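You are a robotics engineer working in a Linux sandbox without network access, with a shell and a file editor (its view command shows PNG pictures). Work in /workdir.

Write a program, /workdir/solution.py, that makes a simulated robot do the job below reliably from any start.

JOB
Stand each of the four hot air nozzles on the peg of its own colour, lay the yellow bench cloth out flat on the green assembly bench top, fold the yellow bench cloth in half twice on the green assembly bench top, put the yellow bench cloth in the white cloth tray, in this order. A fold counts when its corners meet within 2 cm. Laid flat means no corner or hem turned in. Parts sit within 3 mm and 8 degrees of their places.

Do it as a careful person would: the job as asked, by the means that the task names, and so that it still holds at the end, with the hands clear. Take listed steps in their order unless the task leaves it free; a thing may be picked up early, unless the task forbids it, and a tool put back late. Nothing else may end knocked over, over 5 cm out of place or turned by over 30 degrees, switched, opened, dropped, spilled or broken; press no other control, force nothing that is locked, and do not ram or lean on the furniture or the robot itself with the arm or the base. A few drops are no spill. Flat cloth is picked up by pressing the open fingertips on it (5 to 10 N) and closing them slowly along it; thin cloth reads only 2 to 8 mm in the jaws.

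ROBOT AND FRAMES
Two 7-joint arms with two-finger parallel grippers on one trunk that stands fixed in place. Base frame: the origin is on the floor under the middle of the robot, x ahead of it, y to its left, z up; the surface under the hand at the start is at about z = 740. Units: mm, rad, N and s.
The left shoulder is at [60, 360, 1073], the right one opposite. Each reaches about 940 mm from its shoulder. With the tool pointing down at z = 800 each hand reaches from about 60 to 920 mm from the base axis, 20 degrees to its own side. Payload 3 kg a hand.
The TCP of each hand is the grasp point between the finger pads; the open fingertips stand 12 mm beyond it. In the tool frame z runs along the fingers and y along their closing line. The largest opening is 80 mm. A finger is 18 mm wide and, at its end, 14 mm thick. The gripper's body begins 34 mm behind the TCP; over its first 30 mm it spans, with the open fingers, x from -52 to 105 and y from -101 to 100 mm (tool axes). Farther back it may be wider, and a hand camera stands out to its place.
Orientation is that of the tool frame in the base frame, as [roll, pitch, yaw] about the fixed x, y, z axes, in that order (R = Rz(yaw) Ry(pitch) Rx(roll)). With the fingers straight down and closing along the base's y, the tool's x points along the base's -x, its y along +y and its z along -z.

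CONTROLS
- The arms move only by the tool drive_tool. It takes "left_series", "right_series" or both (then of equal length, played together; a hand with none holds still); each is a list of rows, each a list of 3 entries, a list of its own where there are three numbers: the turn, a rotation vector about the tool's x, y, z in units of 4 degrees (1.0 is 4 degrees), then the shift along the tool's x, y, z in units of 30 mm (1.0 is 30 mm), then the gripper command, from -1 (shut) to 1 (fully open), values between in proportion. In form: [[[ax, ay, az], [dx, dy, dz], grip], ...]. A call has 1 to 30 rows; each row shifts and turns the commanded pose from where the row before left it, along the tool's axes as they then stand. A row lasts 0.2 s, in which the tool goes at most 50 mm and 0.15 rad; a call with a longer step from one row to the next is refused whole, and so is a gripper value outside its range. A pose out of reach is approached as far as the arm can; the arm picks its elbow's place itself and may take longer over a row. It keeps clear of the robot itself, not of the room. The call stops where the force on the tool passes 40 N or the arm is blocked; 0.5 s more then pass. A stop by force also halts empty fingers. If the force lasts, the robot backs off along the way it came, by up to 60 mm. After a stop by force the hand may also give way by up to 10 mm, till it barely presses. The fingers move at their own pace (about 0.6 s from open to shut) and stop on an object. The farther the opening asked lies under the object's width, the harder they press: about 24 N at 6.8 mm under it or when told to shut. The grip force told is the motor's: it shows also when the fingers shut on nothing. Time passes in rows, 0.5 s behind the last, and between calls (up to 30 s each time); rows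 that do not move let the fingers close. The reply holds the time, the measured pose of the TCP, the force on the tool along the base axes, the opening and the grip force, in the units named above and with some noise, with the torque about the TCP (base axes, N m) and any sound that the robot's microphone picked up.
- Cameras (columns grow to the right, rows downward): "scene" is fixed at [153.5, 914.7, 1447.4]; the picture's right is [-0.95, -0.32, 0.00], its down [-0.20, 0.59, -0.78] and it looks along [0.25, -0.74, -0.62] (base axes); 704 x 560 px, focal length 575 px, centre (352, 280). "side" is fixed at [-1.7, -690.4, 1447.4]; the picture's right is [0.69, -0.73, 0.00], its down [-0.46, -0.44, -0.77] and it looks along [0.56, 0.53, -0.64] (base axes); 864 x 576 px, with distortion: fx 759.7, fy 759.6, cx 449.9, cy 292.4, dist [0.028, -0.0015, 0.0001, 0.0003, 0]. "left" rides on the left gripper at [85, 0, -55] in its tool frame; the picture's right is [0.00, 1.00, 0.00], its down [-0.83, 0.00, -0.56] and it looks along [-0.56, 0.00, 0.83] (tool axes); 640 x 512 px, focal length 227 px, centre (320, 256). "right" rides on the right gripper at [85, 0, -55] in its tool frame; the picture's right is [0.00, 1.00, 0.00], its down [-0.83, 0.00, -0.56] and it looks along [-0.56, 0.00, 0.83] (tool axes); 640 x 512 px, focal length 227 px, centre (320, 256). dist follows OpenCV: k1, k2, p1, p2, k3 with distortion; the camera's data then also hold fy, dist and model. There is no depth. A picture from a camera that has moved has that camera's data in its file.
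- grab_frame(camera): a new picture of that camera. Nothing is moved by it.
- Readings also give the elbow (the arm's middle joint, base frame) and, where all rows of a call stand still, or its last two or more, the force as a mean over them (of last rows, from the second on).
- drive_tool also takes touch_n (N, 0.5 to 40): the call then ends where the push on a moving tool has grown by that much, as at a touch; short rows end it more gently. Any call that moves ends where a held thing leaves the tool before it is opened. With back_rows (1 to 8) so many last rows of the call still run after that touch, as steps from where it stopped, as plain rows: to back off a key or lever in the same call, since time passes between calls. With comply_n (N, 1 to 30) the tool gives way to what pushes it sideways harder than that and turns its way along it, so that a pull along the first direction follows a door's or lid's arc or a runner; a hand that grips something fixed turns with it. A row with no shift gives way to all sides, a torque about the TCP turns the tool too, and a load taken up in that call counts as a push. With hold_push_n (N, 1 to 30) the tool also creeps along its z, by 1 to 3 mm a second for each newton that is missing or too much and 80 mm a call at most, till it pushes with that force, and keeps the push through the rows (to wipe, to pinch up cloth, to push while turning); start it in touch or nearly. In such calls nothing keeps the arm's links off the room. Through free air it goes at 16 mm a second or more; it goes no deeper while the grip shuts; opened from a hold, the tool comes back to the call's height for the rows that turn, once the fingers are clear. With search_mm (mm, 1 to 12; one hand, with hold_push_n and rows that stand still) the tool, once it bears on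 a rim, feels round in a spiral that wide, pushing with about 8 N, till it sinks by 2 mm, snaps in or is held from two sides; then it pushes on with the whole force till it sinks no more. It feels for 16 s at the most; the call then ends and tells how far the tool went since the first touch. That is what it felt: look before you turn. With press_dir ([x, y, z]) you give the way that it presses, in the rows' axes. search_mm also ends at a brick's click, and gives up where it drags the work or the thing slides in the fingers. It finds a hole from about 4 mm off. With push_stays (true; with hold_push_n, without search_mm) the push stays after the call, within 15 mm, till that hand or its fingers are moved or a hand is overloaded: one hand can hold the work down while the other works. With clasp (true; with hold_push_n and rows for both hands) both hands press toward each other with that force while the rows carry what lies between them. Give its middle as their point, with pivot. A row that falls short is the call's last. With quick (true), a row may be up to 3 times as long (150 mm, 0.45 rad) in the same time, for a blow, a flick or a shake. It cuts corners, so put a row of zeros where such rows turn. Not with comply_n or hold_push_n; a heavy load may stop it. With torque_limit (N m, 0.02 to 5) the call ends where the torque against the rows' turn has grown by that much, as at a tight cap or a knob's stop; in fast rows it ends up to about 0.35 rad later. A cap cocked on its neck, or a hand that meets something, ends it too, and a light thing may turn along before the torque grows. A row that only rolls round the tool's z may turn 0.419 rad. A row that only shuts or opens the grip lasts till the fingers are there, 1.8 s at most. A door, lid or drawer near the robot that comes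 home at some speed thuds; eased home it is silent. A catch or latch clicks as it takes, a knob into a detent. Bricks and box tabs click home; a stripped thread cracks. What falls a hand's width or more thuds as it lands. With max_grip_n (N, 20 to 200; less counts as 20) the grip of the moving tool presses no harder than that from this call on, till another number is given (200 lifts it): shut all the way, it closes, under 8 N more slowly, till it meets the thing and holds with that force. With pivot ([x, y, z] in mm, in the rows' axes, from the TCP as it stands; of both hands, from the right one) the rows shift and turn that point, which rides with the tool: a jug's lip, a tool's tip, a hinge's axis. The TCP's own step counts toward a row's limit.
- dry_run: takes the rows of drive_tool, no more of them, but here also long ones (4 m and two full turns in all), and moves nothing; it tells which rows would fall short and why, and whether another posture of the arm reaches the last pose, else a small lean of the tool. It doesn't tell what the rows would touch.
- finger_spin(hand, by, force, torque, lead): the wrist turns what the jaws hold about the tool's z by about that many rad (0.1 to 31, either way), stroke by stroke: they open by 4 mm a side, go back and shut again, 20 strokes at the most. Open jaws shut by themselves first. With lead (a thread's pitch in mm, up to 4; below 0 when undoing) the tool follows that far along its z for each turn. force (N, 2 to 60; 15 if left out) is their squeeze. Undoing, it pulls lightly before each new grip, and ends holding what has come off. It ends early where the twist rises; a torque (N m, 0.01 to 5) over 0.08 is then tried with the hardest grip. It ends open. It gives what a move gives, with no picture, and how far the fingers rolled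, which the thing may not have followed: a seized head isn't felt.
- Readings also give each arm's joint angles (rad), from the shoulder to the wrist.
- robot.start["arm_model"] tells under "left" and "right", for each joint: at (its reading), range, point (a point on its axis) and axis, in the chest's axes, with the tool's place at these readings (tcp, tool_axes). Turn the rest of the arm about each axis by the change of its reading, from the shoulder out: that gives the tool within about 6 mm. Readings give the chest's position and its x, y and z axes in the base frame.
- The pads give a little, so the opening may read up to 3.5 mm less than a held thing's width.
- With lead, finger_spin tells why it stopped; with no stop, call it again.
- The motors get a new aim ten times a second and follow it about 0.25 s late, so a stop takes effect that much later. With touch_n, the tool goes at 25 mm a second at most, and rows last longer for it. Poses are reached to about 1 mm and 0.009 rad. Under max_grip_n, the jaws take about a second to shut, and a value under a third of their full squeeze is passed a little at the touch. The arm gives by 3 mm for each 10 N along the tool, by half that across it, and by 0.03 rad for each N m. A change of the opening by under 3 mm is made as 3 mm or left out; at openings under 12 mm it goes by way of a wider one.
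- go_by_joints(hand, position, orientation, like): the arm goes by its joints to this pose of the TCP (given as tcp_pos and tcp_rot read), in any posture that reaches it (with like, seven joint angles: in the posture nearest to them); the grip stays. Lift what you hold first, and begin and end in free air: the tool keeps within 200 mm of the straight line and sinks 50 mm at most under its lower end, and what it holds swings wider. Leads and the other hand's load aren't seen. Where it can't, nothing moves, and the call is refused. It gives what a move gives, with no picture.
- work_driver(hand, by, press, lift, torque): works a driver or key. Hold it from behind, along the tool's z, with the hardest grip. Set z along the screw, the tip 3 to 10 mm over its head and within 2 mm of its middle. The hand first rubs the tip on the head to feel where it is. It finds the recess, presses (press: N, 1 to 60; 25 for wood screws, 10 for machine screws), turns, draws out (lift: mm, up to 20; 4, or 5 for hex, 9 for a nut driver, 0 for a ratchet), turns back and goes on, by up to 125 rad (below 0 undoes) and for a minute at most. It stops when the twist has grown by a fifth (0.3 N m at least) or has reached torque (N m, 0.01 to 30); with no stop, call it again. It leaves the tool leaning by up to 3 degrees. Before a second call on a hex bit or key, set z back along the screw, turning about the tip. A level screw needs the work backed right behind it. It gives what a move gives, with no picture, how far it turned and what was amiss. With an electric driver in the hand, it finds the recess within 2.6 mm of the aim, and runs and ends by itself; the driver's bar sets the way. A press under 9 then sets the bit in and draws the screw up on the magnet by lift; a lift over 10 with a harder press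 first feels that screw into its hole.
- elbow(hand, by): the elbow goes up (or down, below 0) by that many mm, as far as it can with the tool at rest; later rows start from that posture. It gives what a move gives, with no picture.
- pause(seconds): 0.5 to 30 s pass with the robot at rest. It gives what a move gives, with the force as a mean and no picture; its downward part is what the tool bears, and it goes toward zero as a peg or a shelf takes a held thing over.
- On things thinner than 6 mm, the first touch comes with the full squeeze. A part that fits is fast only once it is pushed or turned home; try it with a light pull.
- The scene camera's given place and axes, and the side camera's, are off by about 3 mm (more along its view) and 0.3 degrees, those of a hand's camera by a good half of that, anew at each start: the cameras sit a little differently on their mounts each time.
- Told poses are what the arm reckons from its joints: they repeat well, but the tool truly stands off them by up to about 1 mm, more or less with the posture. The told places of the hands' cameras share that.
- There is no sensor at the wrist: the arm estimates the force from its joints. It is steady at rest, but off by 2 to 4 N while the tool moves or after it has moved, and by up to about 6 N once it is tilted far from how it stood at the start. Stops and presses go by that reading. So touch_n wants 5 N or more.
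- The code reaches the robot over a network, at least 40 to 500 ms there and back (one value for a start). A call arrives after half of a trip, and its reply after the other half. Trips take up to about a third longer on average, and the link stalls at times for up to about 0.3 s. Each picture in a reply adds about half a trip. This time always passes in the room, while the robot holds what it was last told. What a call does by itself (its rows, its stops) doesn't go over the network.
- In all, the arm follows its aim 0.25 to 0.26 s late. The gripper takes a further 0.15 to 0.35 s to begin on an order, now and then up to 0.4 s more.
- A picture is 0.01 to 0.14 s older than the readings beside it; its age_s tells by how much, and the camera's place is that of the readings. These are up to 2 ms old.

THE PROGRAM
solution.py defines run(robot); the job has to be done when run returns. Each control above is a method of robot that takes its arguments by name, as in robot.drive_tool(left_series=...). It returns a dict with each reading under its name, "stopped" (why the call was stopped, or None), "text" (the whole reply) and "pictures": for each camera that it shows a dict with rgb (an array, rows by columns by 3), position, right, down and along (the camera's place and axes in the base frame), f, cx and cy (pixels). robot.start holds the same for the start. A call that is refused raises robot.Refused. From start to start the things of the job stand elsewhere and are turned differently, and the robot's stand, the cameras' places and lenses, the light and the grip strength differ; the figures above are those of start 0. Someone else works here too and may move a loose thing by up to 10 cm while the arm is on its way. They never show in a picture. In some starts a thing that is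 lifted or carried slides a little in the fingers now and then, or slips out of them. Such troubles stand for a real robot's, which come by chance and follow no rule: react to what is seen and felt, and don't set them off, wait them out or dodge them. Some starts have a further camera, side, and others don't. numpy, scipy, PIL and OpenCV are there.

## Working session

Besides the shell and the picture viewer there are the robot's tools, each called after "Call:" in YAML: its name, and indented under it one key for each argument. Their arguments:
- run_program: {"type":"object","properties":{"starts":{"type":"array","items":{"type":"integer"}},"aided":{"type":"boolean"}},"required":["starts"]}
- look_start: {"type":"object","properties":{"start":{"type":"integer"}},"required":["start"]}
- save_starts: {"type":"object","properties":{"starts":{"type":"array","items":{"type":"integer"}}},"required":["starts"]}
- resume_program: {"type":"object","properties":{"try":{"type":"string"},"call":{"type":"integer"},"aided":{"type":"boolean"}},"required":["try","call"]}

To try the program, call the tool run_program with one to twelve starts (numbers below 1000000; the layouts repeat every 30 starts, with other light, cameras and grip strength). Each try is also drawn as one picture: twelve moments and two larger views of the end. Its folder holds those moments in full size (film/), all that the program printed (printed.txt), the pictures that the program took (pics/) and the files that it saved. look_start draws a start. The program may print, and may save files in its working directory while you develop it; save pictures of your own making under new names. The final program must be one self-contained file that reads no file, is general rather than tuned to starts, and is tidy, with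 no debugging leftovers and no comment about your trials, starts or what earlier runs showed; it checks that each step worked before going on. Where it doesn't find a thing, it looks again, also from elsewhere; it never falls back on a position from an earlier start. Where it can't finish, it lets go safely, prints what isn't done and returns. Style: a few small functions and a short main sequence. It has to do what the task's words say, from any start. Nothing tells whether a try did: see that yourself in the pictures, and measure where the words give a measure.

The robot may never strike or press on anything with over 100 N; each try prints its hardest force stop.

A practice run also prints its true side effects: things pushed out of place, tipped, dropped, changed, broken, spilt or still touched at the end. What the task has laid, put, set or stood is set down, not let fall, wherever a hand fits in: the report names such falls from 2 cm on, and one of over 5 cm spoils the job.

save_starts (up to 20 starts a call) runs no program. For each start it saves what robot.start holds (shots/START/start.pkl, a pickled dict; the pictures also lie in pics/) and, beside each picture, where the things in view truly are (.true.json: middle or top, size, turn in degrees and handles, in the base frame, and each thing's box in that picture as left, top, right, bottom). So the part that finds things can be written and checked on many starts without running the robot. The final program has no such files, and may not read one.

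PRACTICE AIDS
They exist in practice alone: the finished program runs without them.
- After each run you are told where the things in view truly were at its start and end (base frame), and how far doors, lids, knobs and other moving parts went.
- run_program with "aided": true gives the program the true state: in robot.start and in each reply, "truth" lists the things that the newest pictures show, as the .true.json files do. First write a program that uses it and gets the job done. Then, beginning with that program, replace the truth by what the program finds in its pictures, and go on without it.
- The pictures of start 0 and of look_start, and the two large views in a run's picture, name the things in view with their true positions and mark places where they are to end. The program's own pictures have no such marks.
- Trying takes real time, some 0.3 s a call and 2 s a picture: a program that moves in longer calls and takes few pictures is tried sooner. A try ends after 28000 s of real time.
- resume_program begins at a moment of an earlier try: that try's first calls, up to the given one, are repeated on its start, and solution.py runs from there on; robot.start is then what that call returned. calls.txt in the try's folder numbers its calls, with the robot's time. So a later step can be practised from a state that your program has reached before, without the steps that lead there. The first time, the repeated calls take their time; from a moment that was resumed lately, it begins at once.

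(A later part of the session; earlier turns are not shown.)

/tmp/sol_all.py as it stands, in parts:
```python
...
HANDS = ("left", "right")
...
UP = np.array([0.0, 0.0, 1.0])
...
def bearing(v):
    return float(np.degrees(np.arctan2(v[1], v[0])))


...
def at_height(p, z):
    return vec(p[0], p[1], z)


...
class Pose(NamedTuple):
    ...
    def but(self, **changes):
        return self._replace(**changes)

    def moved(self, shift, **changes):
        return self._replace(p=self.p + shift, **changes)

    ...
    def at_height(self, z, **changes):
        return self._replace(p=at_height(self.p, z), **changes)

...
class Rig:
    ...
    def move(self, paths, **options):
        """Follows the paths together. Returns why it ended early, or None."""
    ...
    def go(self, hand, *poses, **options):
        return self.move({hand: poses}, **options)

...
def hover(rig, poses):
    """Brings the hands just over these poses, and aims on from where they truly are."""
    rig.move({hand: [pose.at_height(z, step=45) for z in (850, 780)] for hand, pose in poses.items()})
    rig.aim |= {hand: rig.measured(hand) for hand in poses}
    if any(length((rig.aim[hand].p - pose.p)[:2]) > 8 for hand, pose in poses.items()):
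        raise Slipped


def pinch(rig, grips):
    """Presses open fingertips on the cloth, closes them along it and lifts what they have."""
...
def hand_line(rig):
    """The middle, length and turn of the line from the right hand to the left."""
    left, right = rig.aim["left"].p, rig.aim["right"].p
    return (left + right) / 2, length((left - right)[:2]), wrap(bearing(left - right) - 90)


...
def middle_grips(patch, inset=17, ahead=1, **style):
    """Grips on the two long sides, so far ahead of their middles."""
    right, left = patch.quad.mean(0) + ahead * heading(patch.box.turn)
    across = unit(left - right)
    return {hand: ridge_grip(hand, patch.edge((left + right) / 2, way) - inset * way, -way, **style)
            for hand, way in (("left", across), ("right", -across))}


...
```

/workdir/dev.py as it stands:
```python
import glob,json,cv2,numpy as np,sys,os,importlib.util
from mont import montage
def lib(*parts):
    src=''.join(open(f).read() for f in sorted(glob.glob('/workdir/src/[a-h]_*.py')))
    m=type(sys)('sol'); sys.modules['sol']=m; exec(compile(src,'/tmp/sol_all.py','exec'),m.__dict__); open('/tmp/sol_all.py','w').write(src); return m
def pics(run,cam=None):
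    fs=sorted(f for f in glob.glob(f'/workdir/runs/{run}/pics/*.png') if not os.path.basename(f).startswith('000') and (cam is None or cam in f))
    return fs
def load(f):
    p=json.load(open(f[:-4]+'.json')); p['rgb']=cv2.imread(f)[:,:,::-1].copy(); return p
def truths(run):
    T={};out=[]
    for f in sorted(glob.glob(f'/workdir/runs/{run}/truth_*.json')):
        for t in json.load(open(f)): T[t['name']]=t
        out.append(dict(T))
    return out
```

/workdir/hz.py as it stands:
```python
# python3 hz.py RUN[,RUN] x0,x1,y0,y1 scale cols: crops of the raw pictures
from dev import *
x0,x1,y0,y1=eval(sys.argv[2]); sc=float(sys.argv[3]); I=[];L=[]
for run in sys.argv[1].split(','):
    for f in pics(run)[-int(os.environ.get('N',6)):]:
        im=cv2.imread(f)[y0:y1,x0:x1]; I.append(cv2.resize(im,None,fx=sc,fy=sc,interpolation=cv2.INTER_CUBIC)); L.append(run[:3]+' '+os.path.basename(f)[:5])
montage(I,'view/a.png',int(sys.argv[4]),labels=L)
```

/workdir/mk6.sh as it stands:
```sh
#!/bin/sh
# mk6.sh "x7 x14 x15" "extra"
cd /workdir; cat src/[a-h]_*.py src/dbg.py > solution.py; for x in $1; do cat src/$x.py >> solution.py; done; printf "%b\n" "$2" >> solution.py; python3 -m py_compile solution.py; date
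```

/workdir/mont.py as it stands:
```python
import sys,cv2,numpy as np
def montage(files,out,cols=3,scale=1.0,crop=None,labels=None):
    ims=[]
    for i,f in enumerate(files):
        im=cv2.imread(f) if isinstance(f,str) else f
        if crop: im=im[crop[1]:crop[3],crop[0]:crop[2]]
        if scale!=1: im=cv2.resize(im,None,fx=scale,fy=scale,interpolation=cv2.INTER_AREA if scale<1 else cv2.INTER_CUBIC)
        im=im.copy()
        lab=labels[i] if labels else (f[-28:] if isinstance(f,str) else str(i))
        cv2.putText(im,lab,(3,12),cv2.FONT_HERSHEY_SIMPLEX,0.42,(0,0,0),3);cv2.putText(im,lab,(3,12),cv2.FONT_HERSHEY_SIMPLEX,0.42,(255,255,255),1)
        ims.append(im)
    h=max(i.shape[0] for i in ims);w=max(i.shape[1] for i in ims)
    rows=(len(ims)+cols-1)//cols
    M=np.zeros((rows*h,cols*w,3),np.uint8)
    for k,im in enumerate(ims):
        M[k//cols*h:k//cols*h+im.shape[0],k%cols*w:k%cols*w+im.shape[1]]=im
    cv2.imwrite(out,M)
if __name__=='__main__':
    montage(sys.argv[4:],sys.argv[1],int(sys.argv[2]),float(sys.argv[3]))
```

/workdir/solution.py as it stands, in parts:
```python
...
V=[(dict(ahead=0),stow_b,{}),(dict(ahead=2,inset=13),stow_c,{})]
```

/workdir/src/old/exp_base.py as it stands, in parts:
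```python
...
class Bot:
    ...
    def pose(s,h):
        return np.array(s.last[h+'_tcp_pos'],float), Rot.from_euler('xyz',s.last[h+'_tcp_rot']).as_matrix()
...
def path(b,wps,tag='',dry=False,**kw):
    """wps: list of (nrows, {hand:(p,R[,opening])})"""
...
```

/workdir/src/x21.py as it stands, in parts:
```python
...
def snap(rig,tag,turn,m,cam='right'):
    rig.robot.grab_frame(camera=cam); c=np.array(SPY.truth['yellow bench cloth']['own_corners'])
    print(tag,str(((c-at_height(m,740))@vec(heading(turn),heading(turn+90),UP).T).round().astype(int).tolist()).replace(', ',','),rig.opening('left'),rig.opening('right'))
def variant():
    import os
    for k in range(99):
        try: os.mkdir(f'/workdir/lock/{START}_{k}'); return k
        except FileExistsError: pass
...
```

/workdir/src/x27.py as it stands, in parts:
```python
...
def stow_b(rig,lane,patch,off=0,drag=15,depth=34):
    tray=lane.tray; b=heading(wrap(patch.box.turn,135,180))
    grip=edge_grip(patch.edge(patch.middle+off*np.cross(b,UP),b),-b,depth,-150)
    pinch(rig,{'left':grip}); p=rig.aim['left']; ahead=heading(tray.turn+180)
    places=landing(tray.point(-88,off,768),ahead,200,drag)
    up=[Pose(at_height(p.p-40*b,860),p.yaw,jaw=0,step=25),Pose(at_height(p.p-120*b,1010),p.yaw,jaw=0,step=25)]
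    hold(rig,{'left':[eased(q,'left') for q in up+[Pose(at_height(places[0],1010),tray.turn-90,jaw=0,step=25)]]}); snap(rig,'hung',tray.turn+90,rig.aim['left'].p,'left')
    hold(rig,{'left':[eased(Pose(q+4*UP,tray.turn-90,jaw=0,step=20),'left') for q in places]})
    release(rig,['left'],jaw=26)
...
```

Call:
resume_program:
  try: "063_start22"
  call: 115
  aided: true

```text
start 22: the program ran to its end; ended at 382 s after 25 calls; force stops 0; side effects: none; picture: runs/073_start22/film.png
truly, at the start (base frame, mm): fine nozzle middle [348.0, -468.0, 769.0], turned 41.0 degrees; small nozzle middle [350.0, -329.0, 769.0], turned 89.0 degrees; medium nozzle middle [415.0, -548.0, 751.0], turned 57.0 degrees; wide nozzle middle [357.0, -404.0, 769.0], turned -88.0 degrees; yellow bench cloth middle [523.0, -31.0, 765.0], its own corners [[579.0, 5.0, 742.0], [605.0, -72.0, 751.0], [465.0, -65.0, 761.0], [568.0, 78.0, 741.0]], 16% lying open; green assembly bench top top [600.0, -40.0, 740.0], turned -90.0 degrees; white cloth tray top [527.0, 290.0, 744.0], turned 83.0 degrees; nozzle rack middle [485.0, -400.0, 760.0], turned -90.0 degrees; nozzle panel middle [435.0, -400.0, 744.0], turned -90.0 degrees; cloth tray middle [527.0, 290.0, 755.0], turned -97.0 degrees
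truly, at the end (base frame, mm): fine nozzle middle [348.0, -468.0, 769.0], turned 41.0 degrees; small nozzle middle [350.0, -329.0, 769.0], turned 89.0 degrees; medium nozzle middle [415.0, -548.0, 751.0], turned 57.0 degrees; wide nozzle middle [357.0, -404.0, 769.0], turned -88.0 degrees; yellow bench cloth middle [507.0, 309.0, 750.0], its own corners [[601.0, 238.0, 748.0], [602.0, 238.0, 746.0], [600.0, 254.0, 745.0], [606.0, 238.0, 755.0]], 25% lying open; green assembly bench top top [600.0, -40.0, 740.0], turned -90.0 degrees; white cloth tray top [527.0, 290.0, 744.0], turned 83.0 degrees; cloth tray middle [527.0, 290.0, 755.0], turned -97.0 degrees; nozzle rack middle [485.0, -400.0, 760.0], turned -90.0 degrees; nozzle panel middle [435.0, -400.0, 744.0], turned -90.0 degrees
{'ahead': 0} stow_b {}
hung [[-6,-107,55],[6,-102,54],[19,-103,58],[-19,-112,66]] 2.9 4.5
laid [[-105,-111,6],[-104,-107,5],[-94,-109,1],[-102,-113,10]] 2.9 4.6
free [[-77,-107,7],[-76,-106,5],[-66,-108,1],[-74,-110,10]] 80.0 80.0
meet [3, 5, 7, 11, 12, 13]
fold2 [218. 154. -58.] [[0, 0, 0], [1, 2, -2], [11, -1, -6], [3, -3, 3]] meet [3, 5, 7, 11, 12, 13]
hung [[-44,1,73],[-46,6,70],[-27,17,63],[-38,-12,72]] 4.2 80.0
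tray [220. 155.   0.] [[0, 0, 0], [0, -1, -2], [16, 1, -3], [0, -5, 7]] meet [2, 9, 10, 16, 16, 20]
```

Call:
resume_program:
  try: "063_start22"
  call: 115
  aided: true

```text
start 22: the program ran to its end; ended at 378 s after 24 calls; force stops 0; side effects: none; picture: runs/074_start22/film.png
truly, at the start (base frame, mm): fine nozzle middle [348.0, -468.0, 769.0], turned 41.0 degrees; small nozzle middle [350.0, -329.0, 769.0], turned 89.0 degrees; medium nozzle middle [415.0, -548.0, 751.0], turned 57.0 degrees; wide nozzle middle [357.0, -404.0, 769.0], turned -88.0 degrees; yellow bench cloth middle [523.0, -31.0, 765.0], its own corners [[579.0, 5.0, 742.0], [605.0, -72.0, 751.0], [465.0, -65.0, 761.0], [568.0, 78.0, 741.0]], 16% lying open; green assembly bench top top [600.0, -40.0, 740.0], turned -90.0 degrees; white cloth tray top [527.0, 290.0, 744.0], turned 83.0 degrees; nozzle rack middle [485.0, -400.0, 760.0], turned -90.0 degrees; nozzle panel middle [435.0, -400.0, 744.0], turned -90.0 degrees; cloth tray middle [527.0, 290.0, 755.0], turned -97.0 degrees
truly, at the end (base frame, mm): fine nozzle middle [348.0, -468.0, 769.0], turned 41.0 degrees; small nozzle middle [350.0, -329.0, 769.0], turned 89.0 degrees; medium nozzle middle [415.0, -548.0, 751.0], turned 57.0 degrees; wide nozzle middle [357.0, -404.0, 769.0], turned -88.0 degrees; yellow bench cloth middle [517.0, 229.0, 760.0], its own corners [[462.0, 61.0, 741.0], [503.0, 73.0, 742.0], [574.0, 245.0, 746.0], [622.0, 229.0, 752.0]], 30% lying open; green assembly bench top top [600.0, -40.0, 740.0], turned -90.0 degrees; white cloth tray top [527.0, 290.0, 744.0], turned 83.0 degrees; cloth tray middle [527.0, 290.0, 755.0], turned -97.0 degrees; nozzle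 rack middle [485.0, -400.0, 760.0], turned -90.0 degrees; nozzle panel middle [435.0, -400.0, 744.0], turned -90.0 degrees
{'ahead': 2, 'inset': 13} stow_c {}
hung [[-8,-82,25],[13,-103,55],[27,-104,59],[-16,-107,59]] 3.4 3.7
laid [[-138,-89,1],[-104,-106,8],[-99,-109,1],[-107,-109,11]] 3.8 3.8
free [[-109,-90,1],[-75,-108,8],[-70,-111,1],[-79,-111,11]] 80.0 79.5
meet [6, 9, 14, 37, 39, 44]
fold2 [215. 176. -60.] [[0, 0, 0], [34, -17, 7], [39, -20, 0], [30, -21, 10]] meet [6, 9, 14, 37, 39, 44]
hung [[-147,5,1],[-122,-38,2],[33,-37,72],[-9,-57,86]] 2.2 79.5
tray [310. 175.  60.] [[0, 0, 0], [30, 31, 1], [7, 215, 5], [56, 225, 11]] meet [43, 51, 186, 196, 215, 232]
```

```bash
cd /workdir && N=3 python3 hz.py 073_start22,074_start22 120,520,60,420 1.1 3
```

```text
(no output)
```

View /workdir/view/a.png

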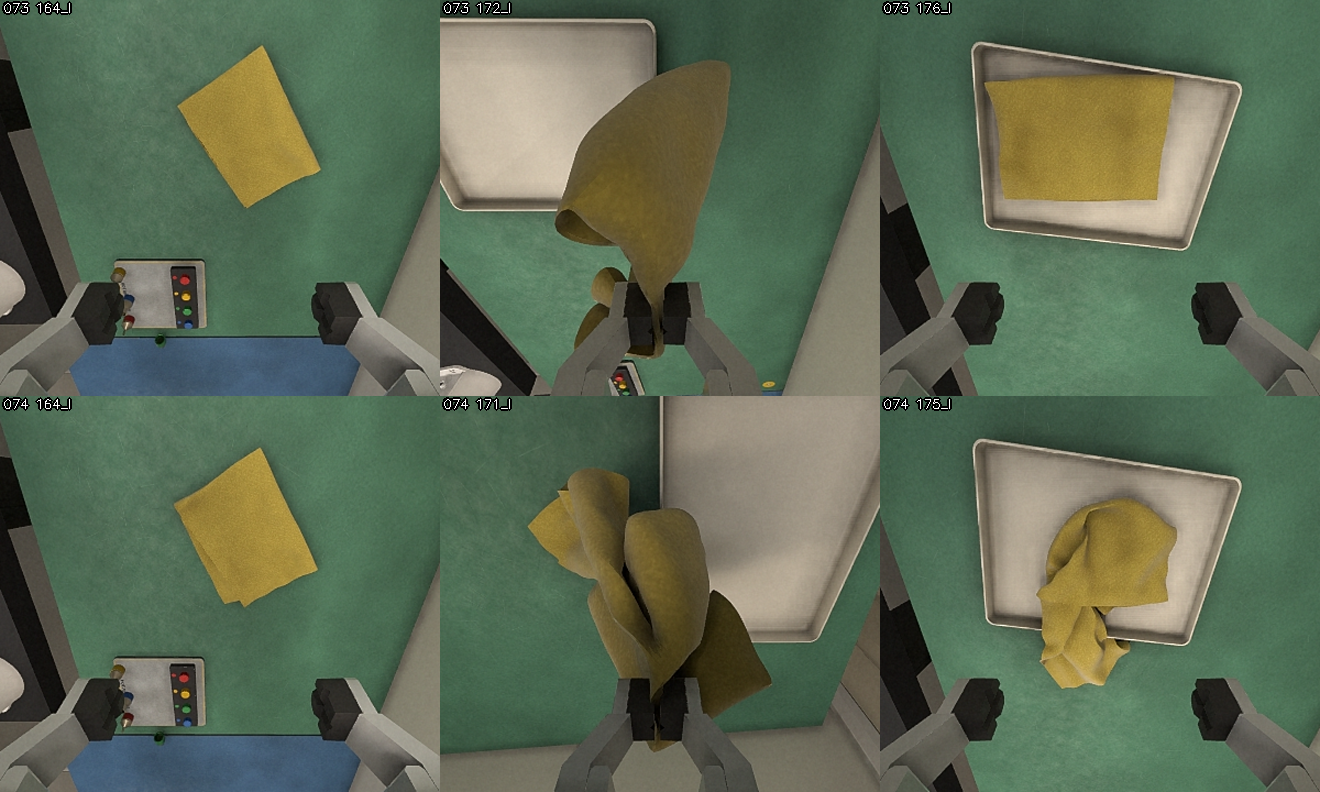

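```bash
cd /workdir && sed -i "s/tray.point(-88,off,768)/tray.point(-74,off-12,768)/" src/x27.py && rm -rf lock/*; ./mk6.sh "x7 x21 x27" "V=[(dict(ahead=0,inset=3),stow_b,dict(off=-28)),(dict(ahead=0.5,inset=3,stop=12,rise=6),stow_b,dict(off=-10,drag=25))]"
```

```text
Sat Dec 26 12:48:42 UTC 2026
```

Call:
resume_program:
  try: "063_start22"
  call: 115
  aided: true

```text
start 22: the program ran to its end; ended at 379 s after 25 calls; force stops 1, the hardest at 40 N; side effects: none; picture: runs/075_start22/film.png
truly, at the start (base frame, mm): fine nozzle middle [348.0, -468.0, 769.0], turned 41.0 degrees; small nozzle middle [350.0, -329.0, 769.0], turned 89.0 degrees; medium nozzle middle [415.0, -548.0, 751.0], turned 57.0 degrees; wide nozzle middle [357.0, -404.0, 769.0], turned -88.0 degrees; yellow bench cloth middle [523.0, -31.0, 765.0], its own corners [[579.0, 5.0, 742.0], [605.0, -72.0, 751.0], [465.0, -65.0, 761.0], [568.0, 78.0, 741.0]], 16% lying open; green assembly bench top top [600.0, -40.0, 740.0], turned -90.0 degrees; white cloth tray top [527.0, 290.0, 744.0], turned 83.0 degrees; nozzle rack middle [485.0, -400.0, 760.0], turned -90.0 degrees; nozzle panel middle [435.0, -400.0, 744.0], turned -90.0 degrees; cloth tray middle [527.0, 290.0, 755.0], turned -97.0 degrees
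truly, at the end (base frame, mm): fine nozzle middle [348.0, -468.0, 769.0], turned 41.0 degrees; small nozzle middle [350.0, -329.0, 769.0], turned 89.0 degrees; medium nozzle middle [415.0, -548.0, 751.0], turned 57.0 degrees; wide nozzle middle [357.0, -404.0, 769.0], turned -88.0 degrees; yellow bench cloth middle [579.0, 250.0, 758.0], its own corners [[615.0, 179.0, 782.0], [710.0, 237.0, 746.0], [708.0, 236.0, 741.0], [624.0, 190.0, 781.0]], 27% lying open; green assembly bench top top [600.0, -40.0, 740.0], turned -90.0 degrees; white cloth tray top [527.0, 290.0, 744.0], turned 83.0 degrees; cloth tray middle [527.0, 290.0, 755.0], turned -97.0 degrees; nozzle rack middle [485.0, -400.0, 760.0], turned -90.0 degrees; nozzle panel middle [435.0, -400.0, 744.0], turned -90.0 degrees
{'ahead': 0, 'inset': 3} stow_b {'off': -28}
hung [[-12,-99,46],[7,-102,48],[20,-103,52],[-21,-112,67]] 2.6 4.2
laid [[-119,-102,7],[-112,-104,6],[-106,-107,1],[-103,-114,9]] 2.6 4.5
free [[-92,-100,6],[-85,-104,6],[-80,-106,1],[-76,-112,10]] 80.0 79.7
meet [8, 8, 12, 13, 15, 21]
fold2 [217. 156. -60.] [[0, 0, 0], [7, -4, 0], [13, -6, -5], [16, -13, 4]] meet [8, 8, 12, 13, 15, 21]
hung [[-43,-24,68],[-20,-44,7],[-21,-40,1],[-37,-32,66]] 1.9 79.7
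tray [272. 210. -26.] [[0, 0, 0], [94, -60, -36], [92, -59, -41], [14, -3, -1]] meet [5, 14, 104, 104, 117, 117]
```

Call:
resume_program:
  try: "063_start22"
  call: 115
  aided: true

```text
start 22: the program ran to its end; ended at 380 s after 24 calls; force stops 0; side effects: none; picture: runs/076_start22/film.png
truly, at the start (base frame, mm): fine nozzle middle [348.0, -468.0, 769.0], turned 41.0 degrees; small nozzle middle [350.0, -329.0, 769.0], turned 89.0 degrees; medium nozzle middle [415.0, -548.0, 751.0], turned 57.0 degrees; wide nozzle middle [357.0, -404.0, 769.0], turned -88.0 degrees; yellow bench cloth middle [523.0, -31.0, 765.0], its own corners [[579.0, 5.0, 742.0], [605.0, -72.0, 751.0], [465.0, -65.0, 761.0], [568.0, 78.0, 741.0]], 16% lying open; green assembly bench top top [600.0, -40.0, 740.0], turned -90.0 degrees; white cloth tray top [527.0, 290.0, 744.0], turned 83.0 degrees; nozzle rack middle [485.0, -400.0, 760.0], turned -90.0 degrees; nozzle panel middle [435.0, -400.0, 744.0], turned -90.0 degrees; cloth tray middle [527.0, 290.0, 755.0], turned -97.0 degrees
truly, at the end (base frame, mm): fine nozzle middle [348.0, -468.0, 769.0], turned 41.0 degrees; small nozzle middle [350.0, -329.0, 769.0], turned 89.0 degrees; medium nozzle middle [415.0, -548.0, 751.0], turned 57.0 degrees; wide nozzle middle [357.0, -404.0, 769.0], turned -88.0 degrees; yellow bench cloth middle [568.0, 278.0, 753.0], its own corners [[623.0, 188.0, 745.0], [659.0, 297.0, 804.0], [675.0, 301.0, 801.0], [631.0, 196.0, 751.0]], 28% lying open; green assembly bench top top [600.0, -40.0, 740.0], turned -90.0 degrees; white cloth tray top [527.0, 290.0, 744.0], turned 83.0 degrees; cloth tray middle [527.0, 290.0, 755.0], turned -97.0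 degrees; nozzle rack middle [485.0, -400.0, 760.0], turned -90.0 degrees; nozzle panel middle [435.0, -400.0, 744.0], turned -90.0 degrees
{'ahead': 0.5, 'inset': 3, 'stop': 12, 'rise': 6} stow_b {'off': -10, 'drag': 25}
hung [[-5,-103,51],[6,-102,52],[20,-103,55],[-15,-115,69]] 2.6 4.3
laid [[-109,-107,6],[-109,-104,4],[-98,-108,1],[-98,-116,9]] 2.7 4.5
free [[-80,-108,6],[-79,-105,5],[-69,-109,1],[-69,-117,9]] 80.0 80.0
meet [3, 11, 12, 12, 14, 16]
fold2 [218. 156. -59.] [[0, 0, 0], [1, 3, -1], [11, -1, -5], [11, -9, 3]] meet [3, 11, 12, 12, 14, 16]
hung [[-55,20,67],[19,-34,4],[29,-27,1],[-49,-2,63]] 1.9 80.0
tray [292. 174.  17.] [[0, 0, 0], [93, -67, 59], [92, -83, 56], [5, -10, 6]] meet [13, 17, 117, 124, 129, 136]
```

```bash
cd /workdir && N=3 python3 hz.py 075_start22,076_start22 120,520,60,420 0.9 3
```

```text
(no output)
```

View /workdir/view/a.png

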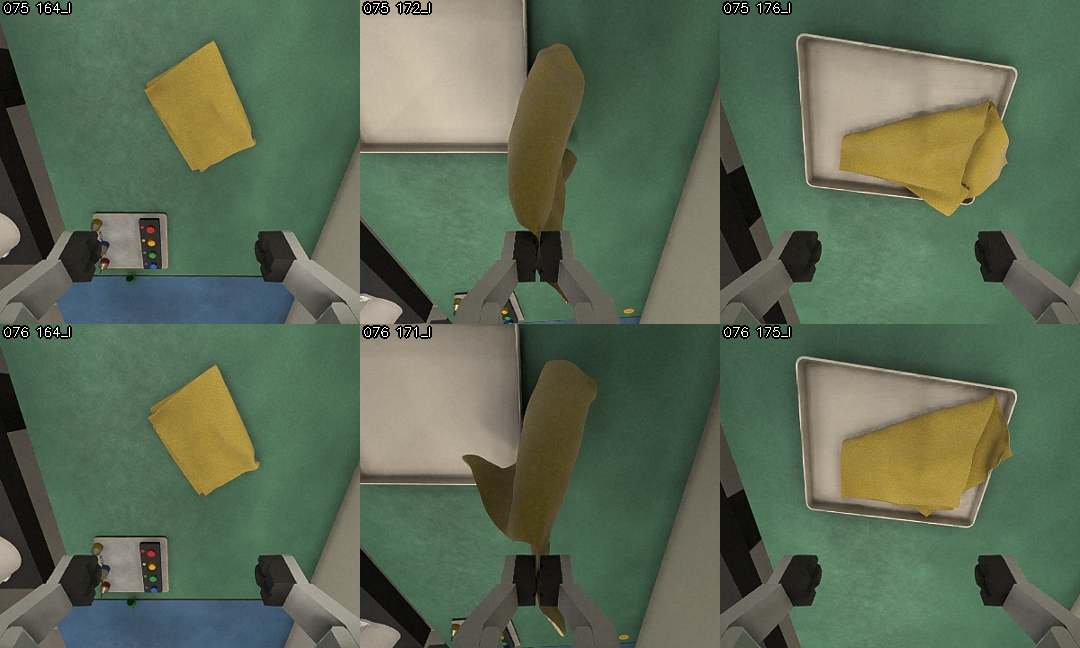

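```bash
cd /workdir && sed -i "s/pinch(rig,{'left':grip}); p=rig.aim\['left'\]; ahead=heading(tray.turn+180)/pinch2(rig,{'left':grip._replace(slide=grip.slide*(1-20\/grip.pose.jaw),push=16)},20,7,5,None); rig.aim['left']=rig.aim['left'].but(roll=0); print('o',rig.opening('left')); p=rig.aim['left']; ahead=heading(tray.turn+180)/" src/x27.py && rm -rf lock/*; ./mk6.sh "x7 x21 x27" "V=[(dict(ahead=2,inset=5),stow_b,dict(off=0,depth=42)),(dict(ahead=1,inset=6,push=14,rise=6),stow_b,dict(off=20,depth=42))]"
```

```text
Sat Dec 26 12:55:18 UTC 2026
```

Call:
resume_program:
  try: "063_start22"
  call: 115
  aided: true

```text
start 22: the program ran to its end; ended at 385 s after 25 calls; force stops 0; side effects: none; picture: runs/077_start22/film.png
truly, at the start (base frame, mm): fine nozzle middle [348.0, -468.0, 769.0], turned 41.0 degrees; small nozzle middle [350.0, -329.0, 769.0], turned 89.0 degrees; medium nozzle middle [415.0, -548.0, 751.0], turned 57.0 degrees; wide nozzle middle [357.0, -404.0, 769.0], turned -88.0 degrees; yellow bench cloth middle [523.0, -31.0, 765.0], its own corners [[579.0, 5.0, 742.0], [605.0, -72.0, 751.0], [465.0, -65.0, 761.0], [568.0, 78.0, 741.0]], 16% lying open; green assembly bench top top [600.0, -40.0, 740.0], turned -90.0 degrees; white cloth tray top [527.0, 290.0, 744.0], turned 83.0 degrees; nozzle rack middle [485.0, -400.0, 760.0], turned -90.0 degrees; nozzle panel middle [435.0, -400.0, 744.0], turned -90.0 degrees; cloth tray middle [527.0, 290.0, 755.0], turned -97.0 degrees
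truly, at the end (base frame, mm): fine nozzle middle [348.0, -468.0, 769.0], turned 41.0 degrees; small nozzle middle [350.0, -329.0, 769.0], turned 89.0 degrees; medium nozzle middle [415.0, -548.0, 751.0], turned 57.0 degrees; wide nozzle middle [357.0, -404.0, 769.0], turned -88.0 degrees; yellow bench cloth middle [550.0, 304.0, 752.0], its own corners [[601.0, 178.0, 745.0], [666.0, 332.0, 777.0], [674.0, 326.0, 775.0], [615.0, 207.0, 762.0]], 32% lying open; green assembly bench top top [600.0, -40.0, 740.0], turned -90.0 degrees; white cloth tray top [527.0, 290.0, 744.0], turned 83.0 degrees; cloth tray middle [527.0, 290.0, 755.0], turned -97.0 degrees; nozzle rack middle [485.0, -400.0, 760.0], turned -90.0 degrees; nozzle panel middle [435.0, -400.0, 744.0], turned -90.0 degrees
{'ahead': 2, 'inset': 5} stow_b {'off': 0, 'depth': 42}
hung [[-2,-83,20],[6,-103,52],[20,-103,56],[-12,-107,52]] 2.9 3.5
laid [[-145,-84,1],[-109,-104,6],[-101,-107,1],[-118,-106,12]] 3.4 3.7
free [[-119,-82,1],[-83,-103,7],[-75,-106,1],[-91,-105,11]] 80.0 80.0
meet [9, 10, 19, 38, 42, 50]
fold2 [217. 178. -62.] [[0, 0, 0], [37, -20, 6], [45, -23, 0], [29, -22, 10]] meet [9, 10, 19, 38, 42, 50]
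o 2.2
hung [[-62,7,70],[53,-30,1],[50,-24,1],[-36,13,65]] 2.2 80.0
tray [250. 220. -14.] [[0, 0, 0], [165, -25, 32], [161, -34, 30], [32, -6, 17]] meet [10, 36, 133, 136, 168, 170]
```

Call:
resume_program:
  try: "063_start22"
  call: 115
  aided: true

```text
start 22: the program ran to its end; ended at 390 s after 25 calls; force stops 1, the hardest at 40 N; side effects: none; picture: runs/078_start22/film.png
truly, at the start (base frame, mm): fine nozzle middle [348.0, -468.0, 769.0], turned 41.0 degrees; small nozzle middle [350.0, -329.0, 769.0], turned 89.0 degrees; medium nozzle middle [415.0, -548.0, 751.0], turned 57.0 degrees; wide nozzle middle [357.0, -404.0, 769.0], turned -88.0 degrees; yellow bench cloth middle [523.0, -31.0, 765.0], its own corners [[579.0, 5.0, 742.0], [605.0, -72.0, 751.0], [465.0, -65.0, 761.0], [568.0, 78.0, 741.0]], 16% lying open; green assembly bench top top [600.0, -40.0, 740.0], turned -90.0 degrees; white cloth tray top [527.0, 290.0, 744.0], turned 83.0 degrees; nozzle rack middle [485.0, -400.0, 760.0], turned -90.0 degrees; nozzle panel middle [435.0, -400.0, 744.0], turned -90.0 degrees; cloth tray middle [527.0, 290.0, 755.0], turned -97.0 degrees
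truly, at the end (base frame, mm): fine nozzle middle [348.0, -468.0, 769.0], turned 41.0 degrees; small nozzle middle [350.0, -329.0, 769.0], turned 89.0 degrees; medium nozzle middle [415.0, -548.0, 751.0], turned 57.0 degrees; wide nozzle middle [357.0, -404.0, 769.0], turned -88.0 degrees; yellow bench cloth middle [549.0, 292.0, 753.0], its own corners [[602.0, 176.0, 745.0], [661.0, 260.0, 778.0], [659.0, 316.0, 773.0], [621.0, 217.0, 745.0]], 31% lying open; green assembly bench top top [600.0, -40.0, 740.0], turned -90.0 degrees; white cloth tray top [527.0, 290.0, 744.0], turned 83.0 degrees; cloth tray middle [527.0, 290.0, 755.0], turned -97.0 degrees; nozzle rack middle [485.0, -400.0, 760.0], turned -90.0 degrees; nozzle panel middle [435.0, -400.0, 744.0], turned -90.0 degrees
{'ahead': 1, 'inset': 6, 'push': 14, 'rise': 6} stow_b {'off': 20, 'depth': 42}
hung [[-20,-74,24],[10,-101,52],[24,-105,60],[-25,-105,61]] 2.9 3.5
laid [[-152,-78,1],[-120,-99,7],[-107,-106,1],[-117,-103,7]] 3.0 3.5
free [[-129,-74,1],[-97,-96,8],[-84,-104,1],[-95,-102,8]] 80.0 80.0
meet [6, 13, 17, 40, 45, 54]
fold2 [215. 178. -66.] [[0, 0, 0], [34, -19, 7], [48, -26, 0], [37, -24, 7]] meet [6, 13, 17, 40, 45, 54]
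o 2.2
hung [[-72,3,60],[15,3,7],[47,13,18],[-37,0,61]] 2.2 80.0
tray [265. 214.  -1.] [[0, 0, 0], [85, -57, 33], [141, -54, 28], [41, -18, 0]] meet [45, 56, 67, 108, 110, 154]
```

```bash
cd /workdir && N=3 python3 hz.py 077_start22,078_start22 120,520,60,420 0.9 3
```

```text
(no output)
```

```bash
cd /workdir && rm -rf lock/*; ./mk6.sh "x7 x21 x27" "V=[(dict(ahead=2,inset=6,stop=27,rise=8),stow_b,dict(off=10,depth=42)),(dict(ahead=-2,inset=6,stop=27,rise=8),stow_b,dict(off=25,depth=38))]"
```

```text
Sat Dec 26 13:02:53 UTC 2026
```

Call:
resume_program:
  try: "063_start22"
  call: 115
  aided: true

```text
start 22: the program ran to its end; ended at 386 s after 25 calls; force stops 0; side effects: none; picture: runs/079_start22/film.png
truly, at the start (base frame, mm): fine nozzle middle [348.0, -468.0, 769.0], turned 41.0 degrees; small nozzle middle [350.0, -329.0, 769.0], turned 89.0 degrees; medium nozzle middle [415.0, -548.0, 751.0], turned 57.0 degrees; wide nozzle middle [357.0, -404.0, 769.0], turned -88.0 degrees; yellow bench cloth middle [523.0, -31.0, 765.0], its own corners [[579.0, 5.0, 742.0], [605.0, -72.0, 751.0], [465.0, -65.0, 761.0], [568.0, 78.0, 741.0]], 16% lying open; green assembly bench top top [600.0, -40.0, 740.0], turned -90.0 degrees; white cloth tray top [527.0, 290.0, 744.0], turned 83.0 degrees; nozzle rack middle [485.0, -400.0, 760.0], turned -90.0 degrees; nozzle panel middle [435.0, -400.0, 744.0], turned -90.0 degrees; cloth tray middle [527.0, 290.0, 755.0], turned -97.0 degrees
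truly, at the end (base frame, mm): fine nozzle middle [348.0, -468.0, 769.0], turned 41.0 degrees; small nozzle middle [350.0, -329.0, 769.0], turned 89.0 degrees; medium nozzle middle [415.0, -548.0, 751.0], turned 57.0 degrees; wide nozzle middle [357.0, -404.0, 769.0], turned -88.0 degrees; yellow bench cloth middle [523.0, 289.0, 753.0], its own corners [[583.0, 181.0, 745.0], [560.0, 261.0, 745.0], [627.0, 268.0, 745.0], [631.0, 240.0, 745.0]], 28% lying open; green assembly bench top top [600.0, -40.0, 740.0], turned -90.0 degrees; white cloth tray top [527.0, 290.0, 744.0], turned 83.0 degrees; cloth tray middle [527.0, 290.0, 755.0], turned -97.0 degrees; nozzle rack middle [485.0, -400.0, 760.0], turned -90.0 degrees; nozzle panel middle [435.0, -400.0, 744.0], turned -90.0 degrees
{'ahead': 2, 'inset': 6, 'stop': 27, 'rise': 8} stow_b {'off': 10, 'depth': 42}
hung [[-28,-23,1],[26,-48,1],[16,-103,54],[-23,-106,55]] 2.9 3.2
laid [[-133,13,1],[-146,-18,1],[-111,-103,1],[-112,-100,8]] 2.9 3.4
free [[-139,13,7],[-142,-16,1],[-83,-104,1],[-85,-103,8]] 80.0 80.0
meet [7, 29, 104, 106, 128, 130]
fold2 [232. 201. -62.] [[0, 0, 0], [-2, -29, -6], [60, -115, -6], [58, -114, 1]] meet [7, 29, 104, 106, 128, 130]
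o 3.5
hung [[-86,33,106],[-55,48,109],[-42,5,48],[-49,-45,70]] 3.5 80.0
tray [218. 193.  -9.] [[0, 0, 0], [76, 35, 0], [93, -30, 0], [66, -38, 0]] meet [28, 67, 74, 76, 83, 97]
```

Call:
resume_program:
  try: "063_start22"
  call: 115
  aided: true

```text
start 22: the program ran to its end; ended at 381 s after 25 calls; force stops 0; side effects: none; picture: runs/080_start22/film.png
truly, at the start (base frame, mm): fine nozzle middle [348.0, -468.0, 769.0], turned 41.0 degrees; small nozzle middle [350.0, -329.0, 769.0], turned 89.0 degrees; medium nozzle middle [415.0, -548.0, 751.0], turned 57.0 degrees; wide nozzle middle [357.0, -404.0, 769.0], turned -88.0 degrees; yellow bench cloth middle [523.0, -31.0, 765.0], its own corners [[579.0, 5.0, 742.0], [605.0, -72.0, 751.0], [465.0, -65.0, 761.0], [568.0, 78.0, 741.0]], 16% lying open; green assembly bench top top [600.0, -40.0, 740.0], turned -90.0 degrees; white cloth tray top [527.0, 290.0, 744.0], turned 83.0 degrees; nozzle rack middle [485.0, -400.0, 760.0], turned -90.0 degrees; nozzle panel middle [435.0, -400.0, 744.0], turned -90.0 degrees; cloth tray middle [527.0, 290.0, 755.0], turned -97.0 degrees
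truly, at the end (base frame, mm): fine nozzle middle [348.0, -468.0, 769.0], turned 41.0 degrees; small nozzle middle [350.0, -329.0, 769.0], turned 89.0 degrees; medium nozzle middle [415.0, -548.0, 751.0], turned 57.0 degrees; wide nozzle middle [357.0, -404.0, 769.0], turned -88.0 degrees; yellow bench cloth middle [530.0, 287.0, 749.0], its own corners [[620.0, 203.0, 750.0], [618.0, 205.0, 748.0], [623.0, 223.0, 745.0], [628.0, 215.0, 755.0]], 26% lying open; green assembly bench top top [600.0, -40.0, 740.0], turned -90.0 degrees; white cloth tray top [527.0, 290.0, 744.0], turned 83.0 degrees; cloth tray middle [527.0, 290.0, 755.0], turned -97.0 degrees; nozzle rack middle [485.0, -400.0, 760.0], turned -90.0 degrees; nozzle panel middle [435.0, -400.0, 744.0], turned -90.0 degrees
{'ahead': -2, 'inset': 6, 'stop': 27, 'rise': 8} stow_b {'off': 25, 'depth': 38}
hung [[-15,-99,44],[2,-98,43],[14,-99,46],[-25,-110,66]] 2.9 4.0
laid [[-120,-101,6],[-118,-100,5],[-109,-101,1],[-103,-112,9]] 3.2 4.0
free [[-92,-97,7],[-90,-95,5],[-82,-98,1],[-75,-108,10]] 80.0 79.8
meet [3, 9, 12, 15, 20, 20]
fold2 [221. 155. -62.] [[0, 0, 0], [2, 1, -2], [10, -1, -6], [17, -11, 3]] meet [3, 9, 12, 15, 20, 20]
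o 5.0
hung [[-69,-13,69],[-69,-8,70],[-52,8,65],[-55,-26,66]] 5.0 79.8
tray [218. 159.  -4.] [[0, 0, 0], [2, 2, -2], [20, -2, -5], [13, -7, 5]] meet [3, 14, 15, 16, 19, 21]
```

```bash
cd /workdir && N=3 python3 hz.py 079_start22,080_start22 120,520,60,420 0.9 3
```

```text
(no output)
```

```bash
cd /workdir && cat > src/x28.py <<'EOF'
AMONG=(10,20,22)
def film(rig,lane,patch,ahead=2,inset=6,jaw=80,push=20,stops=(52,27),rise=8):
    grips=middle_grips(patch,inset,ahead,jaw=jaw,push=push); l,r=grips['left'][0].p,grips['right'][0].p; t=bearing(l-r)-90
    s=lambda tag:snap(rig,tag,t,hand_line(rig)[0])
    hover(rig, {hand: grip.pose for hand, grip in grips.items()})
    rig.move({hand: [grip.pose.at_height(760, step=8)] for hand, grip in grips.items()}, touch_n=12); s('open')
    for stop in stops:
        rig.move({hand: [rig.aim[hand]] * 5 + [rig.aim[hand].but(jaw=stop)]*5 for hand in grips}, hold_push_n=push); s('gather')
    rig.move({hand: [rig.aim[hand].moved(rise*UP)]*3 for hand in grips}); s('risen')
    rig.move({hand: [rig.aim[hand].but(jaw=0)]*4 for hand in grips}); s('shut')
    for dz in (20,40,100):
        rig.move({hand: [rig.aim[hand].moved(dz*UP,step=13)] for hand in grips}); s('up')
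def experiment(rig,lane,patch):
    v=V[variant()]; print(v); film(rig,lane,patch,**v)
EOF
cat > pz.py <<'EOF'
from dev import *
I=[];L=[];n=int(sys.argv[2])
for run in sys.argv[1].split(','):
    for f in pics(run)[-n:]:
        im=cv2.imread(f)[250:440,270:370].astype(np.float32); im=(255*(im/255)**0.6).astype(np.uint8)
        I.append(cv2.resize(im,None,fx=2.3,fy=2.3,interpolation=cv2.INTER_CUBIC)); L.append(run[:3]+' '+os.path.basename(f)[:5])
montage(I,'view/a.png',n,labels=L)
EOF
rm -rf lock/*; ./mk6.sh "x7 x21 x28" "V=[dict(inset=4),dict(ahead=-2,inset=4)]"
```

```text
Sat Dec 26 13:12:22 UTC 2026
```

Call:
resume_program:
  try: "063_start22"
  call: 115
  aided: true

```text
start 22: the program ran to its end; ended at 345 s after 17 calls; force stops 0; side effects: bench cloth is still touched; picture: runs/081_start22/film.png
truly, at the start (base frame, mm): fine nozzle middle [348.0, -468.0, 769.0], turned 41.0 degrees; small nozzle middle [350.0, -329.0, 769.0], turned 89.0 degrees; medium nozzle middle [415.0, -548.0, 751.0], turned 57.0 degrees; wide nozzle middle [357.0, -404.0, 769.0], turned -88.0 degrees; yellow bench cloth middle [523.0, -31.0, 765.0], its own corners [[579.0, 5.0, 742.0], [605.0, -72.0, 751.0], [465.0, -65.0, 761.0], [568.0, 78.0, 741.0]], 16% lying open; green assembly bench top top [600.0, -40.0, 740.0], turned -90.0 degrees; white cloth tray top [527.0, 290.0, 744.0], turned 83.0 degrees; nozzle rack middle [485.0, -400.0, 760.0], turned -90.0 degrees; nozzle panel middle [435.0, -400.0, 744.0], turned -90.0 degrees; cloth tray middle [527.0, 290.0, 755.0], turned -97.0 degrees
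truly, at the end (base frame, mm): fine nozzle middle [348.0, -468.0, 769.0], turned 41.0 degrees; small nozzle middle [350.0, -329.0, 769.0], turned 89.0 degrees; medium nozzle middle [415.0, -548.0, 751.0], turned 57.0 degrees; wide nozzle middle [357.0, -404.0, 769.0], turned -88.0 degrees; yellow bench cloth middle [533.0, -69.0, 853.0], its own corners [[574.0, -141.0, 762.0], [587.0, -153.0, 794.0], [599.0, -147.0, 796.0], [571.0, -167.0, 793.0]], 7% lying open; green assembly bench top top [600.0, -40.0, 740.0], turned -90.0 degrees; white cloth tray top [527.0, 290.0, 744.0], turned 83.0 degrees; nozzle rack middle [485.0, -400.0, 760.0], turned -90.0 degrees; cloth tray middle [527.0, 290.0, 755.0], turned -97.0 degrees; nozzle panel middle [435.0, -400.0, 744.0], turned -90.0 degrees
{'inset': 4}
open [[-149,-97,1],[147,-100,1],[145,-101,11],[-146,-104,6]] 80.0 80.0
gather [[-135,-98,1],[133,-101,1],[132,-100,12],[-132,-105,6]] 51.7 51.0
gather [[-124,-100,1],[121,-100,1],[120,-99,11],[-120,-106,7]] 25.0 25.0
risen [[-125,-100,1],[121,-100,1],[120,-99,11],[-120,-106,7]] 26.9 26.7
shut [[-127,-95,1],[119,-101,1],[116,-99,12],[-118,-103,7]] 2.9 3.4
up [[-126,-94,1],[112,-102,1],[110,-100,12],[-114,-103,7]] 2.9 3.4
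up [[-104,-90,1],[86,-103,1],[83,-102,11],[-89,-104,4]] 2.9 3.4
up [[-1,-85,22],[5,-102,54],[18,-102,56],[-16,-106,53]] 2.9 3.4
```

Call:
resume_program:
  try: "063_start22"
  call: 115
  aided: true

```text
start 22: the program ran to its end; ended at 347 s after 17 calls; force stops 0; side effects: bench cloth is still touched; picture: runs/082_start22/film.png
truly, at the start (base frame, mm): fine nozzle middle [348.0, -468.0, 769.0], turned 41.0 degrees; small nozzle middle [350.0, -329.0, 769.0], turned 89.0 degrees; medium nozzle middle [415.0, -548.0, 751.0], turned 57.0 degrees; wide nozzle middle [357.0, -404.0, 769.0], turned -88.0 degrees; yellow bench cloth middle [523.0, -31.0, 765.0], its own corners [[579.0, 5.0, 742.0], [605.0, -72.0, 751.0], [465.0, -65.0, 761.0], [568.0, 78.0, 741.0]], 16% lying open; green assembly bench top top [600.0, -40.0, 740.0], turned -90.0 degrees; white cloth tray top [527.0, 290.0, 744.0], turned 83.0 degrees; nozzle rack middle [485.0, -400.0, 760.0], turned -90.0 degrees; nozzle panel middle [435.0, -400.0, 744.0], turned -90.0 degrees; cloth tray middle [527.0, 290.0, 755.0], turned -97.0 degrees
truly, at the end (base frame, mm): fine nozzle middle [348.0, -468.0, 769.0], turned 41.0 degrees; small nozzle middle [350.0, -329.0, 769.0], turned 89.0 degrees; medium nozzle middle [415.0, -548.0, 751.0], turned 57.0 degrees; wide nozzle middle [357.0, -404.0, 769.0], turned -88.0 degrees; yellow bench cloth middle [530.0, -72.0, 855.0], its own corners [[571.0, -155.0, 783.0], [583.0, -152.0, 785.0], [595.0, -146.0, 790.0], [570.0, -169.0, 801.0]], 8% lying open; green assembly bench top top [600.0, -40.0, 740.0], turned -90.0 degrees; white cloth tray top [527.0, 290.0, 744.0], turned 83.0 degrees; nozzle rack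 middle [485.0, -400.0, 760.0], turned -90.0 degrees; cloth tray middle [527.0, 290.0, 755.0], turned -97.0 degrees; nozzle panel middle [435.0, -400.0, 744.0], turned -90.0 degrees
{'ahead': -2, 'inset': 4}
open [[-145,-97,1],[151,-100,1],[149,-101,11],[-142,-104,6]] 80.0 80.0
gather [[-130,-99,1],[138,-100,1],[137,-101,11],[-127,-105,6]] 51.5 52.3
gather [[-117,-100,1],[123,-101,1],[123,-100,11],[-114,-106,6]] 25.0 25.9
risen [[-117,-100,1],[123,-101,1],[123,-100,11],[-114,-106,6]] 26.7 25.9
shut [[-117,-100,1],[121,-97,1],[118,-97,12],[-102,-110,6]] 2.9 4.0
up [[-112,-100,1],[116,-99,1],[112,-98,12],[-97,-109,6]] 2.9 4.0
up [[-86,-99,1],[89,-100,1],[86,-99,11],[-72,-110,4]] 2.9 4.0
up [[-7,-96,43],[6,-100,45],[18,-100,50],[-13,-107,62]] 2.9 4.0
```

```bash
cd /workdir && python3 pz.py 081_start22,082_start22 8
```

```text
(no output)
```

View /workdir/view/a.png

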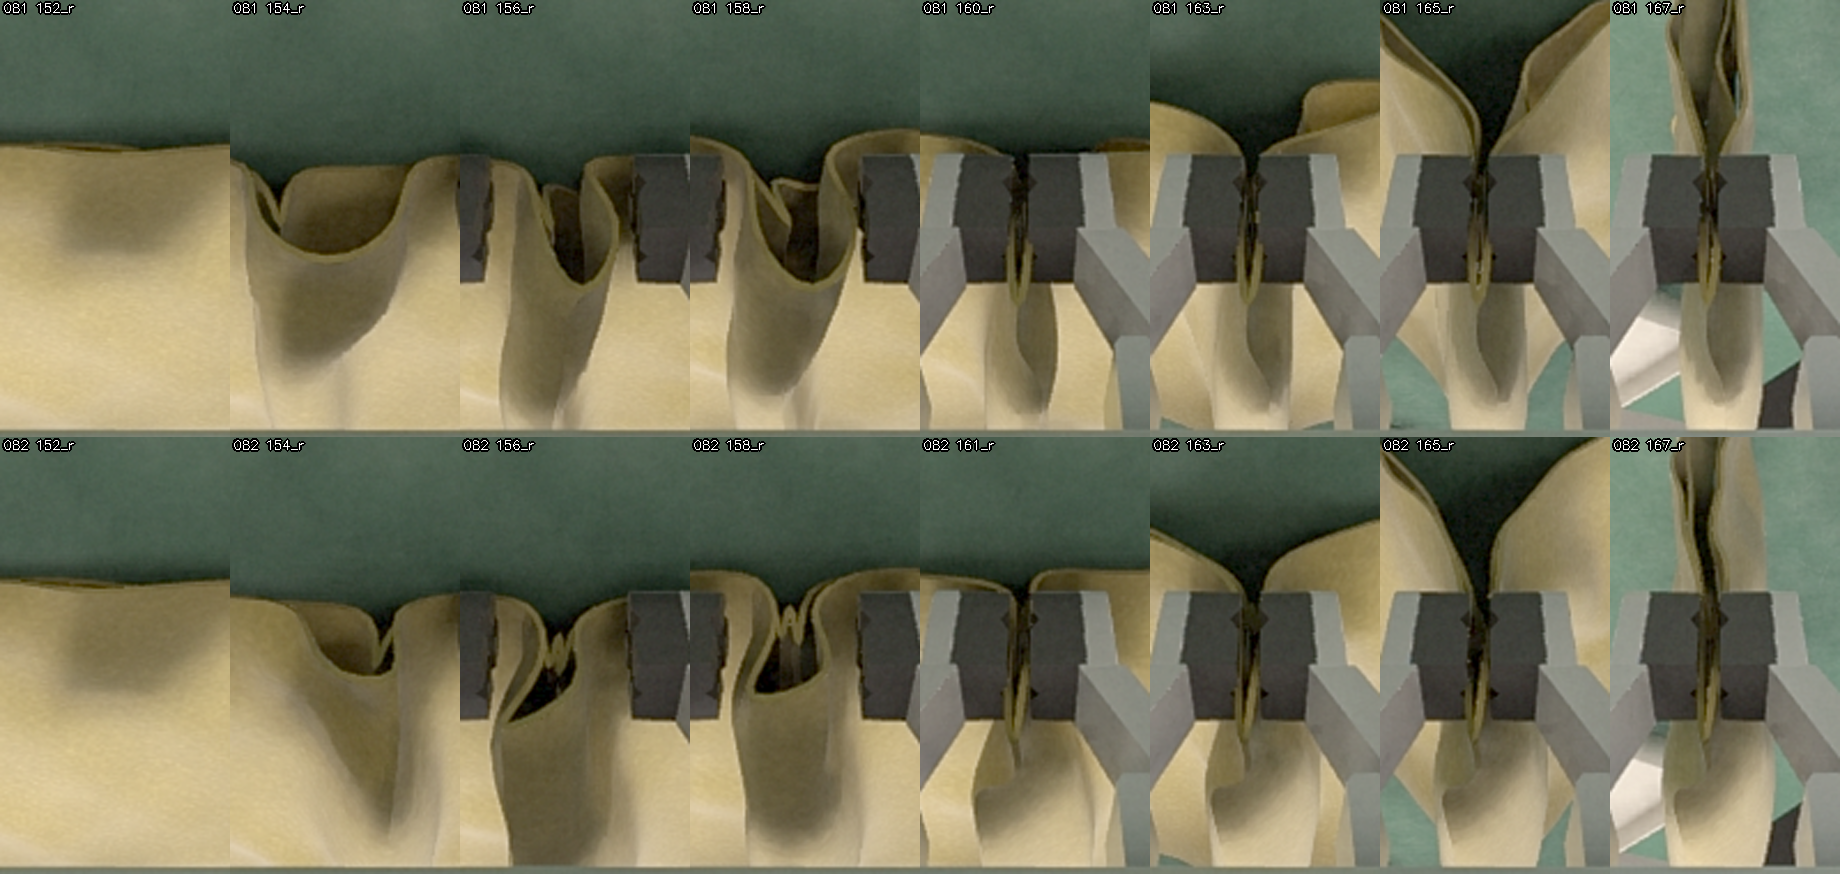

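```bash
cd /workdir && cat > src/x28.py <<'EOF'
AMONG=(10,20,22)
def film(rig,lane,patch,ahead=0,inset=4,jaw=80,push=20,stops=(52,27,0),first=0):
    grips=middle_grips(patch,inset,ahead,jaw=jaw,push=push); l,r=grips['left'][0].p,grips['right'][0].p; t=bearing(l-r)-90
    s=lambda tag:snap(rig,tag,t,hand_line(rig)[0])
    if first:
        rig.go('right',grips['right'].pose.at_height(850))
        pinch(rig,{'left':middle_grips(patch,10,ahead,jaw=44,push=12)['left']}); rig.go('left',rig.aim['left'].at_height(first,step=12))
        grips={'right':grips['right']}
    hover(rig, {hand: grip.pose for hand, grip in grips.items()})
    rig.move({hand: [grip.pose.at_height(760, step=8)] for hand, grip in grips.items()}, touch_n=12)
    if first: s('open')
    for stop in stops:
        rig.move({hand: [rig.aim[hand]] * 5 + [rig.aim[hand].but(jaw=stop)]*5 for hand in grips}, hold_push_n=push); s('gather')
    for dz in (20,140):
        z=rig.aim['right'].p[2]+dz
        rig.move({hand: [rig.aim[hand].at_height(max(z,rig.aim[hand].p[2]),step=16)] for hand in HANDS}); s('up')
def experiment(rig,lane,patch):
    v=V[variant()]; print(v); film(rig,lane,patch,**v)
EOF
rm -rf lock/*; ./mk6.sh "x7 x21 x28" "V=[dict(jaw=42,stops=(30,18,8,0)),dict(jaw=60,stops=(40,20,0),first=810)]"
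```

```text
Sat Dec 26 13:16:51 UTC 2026
```

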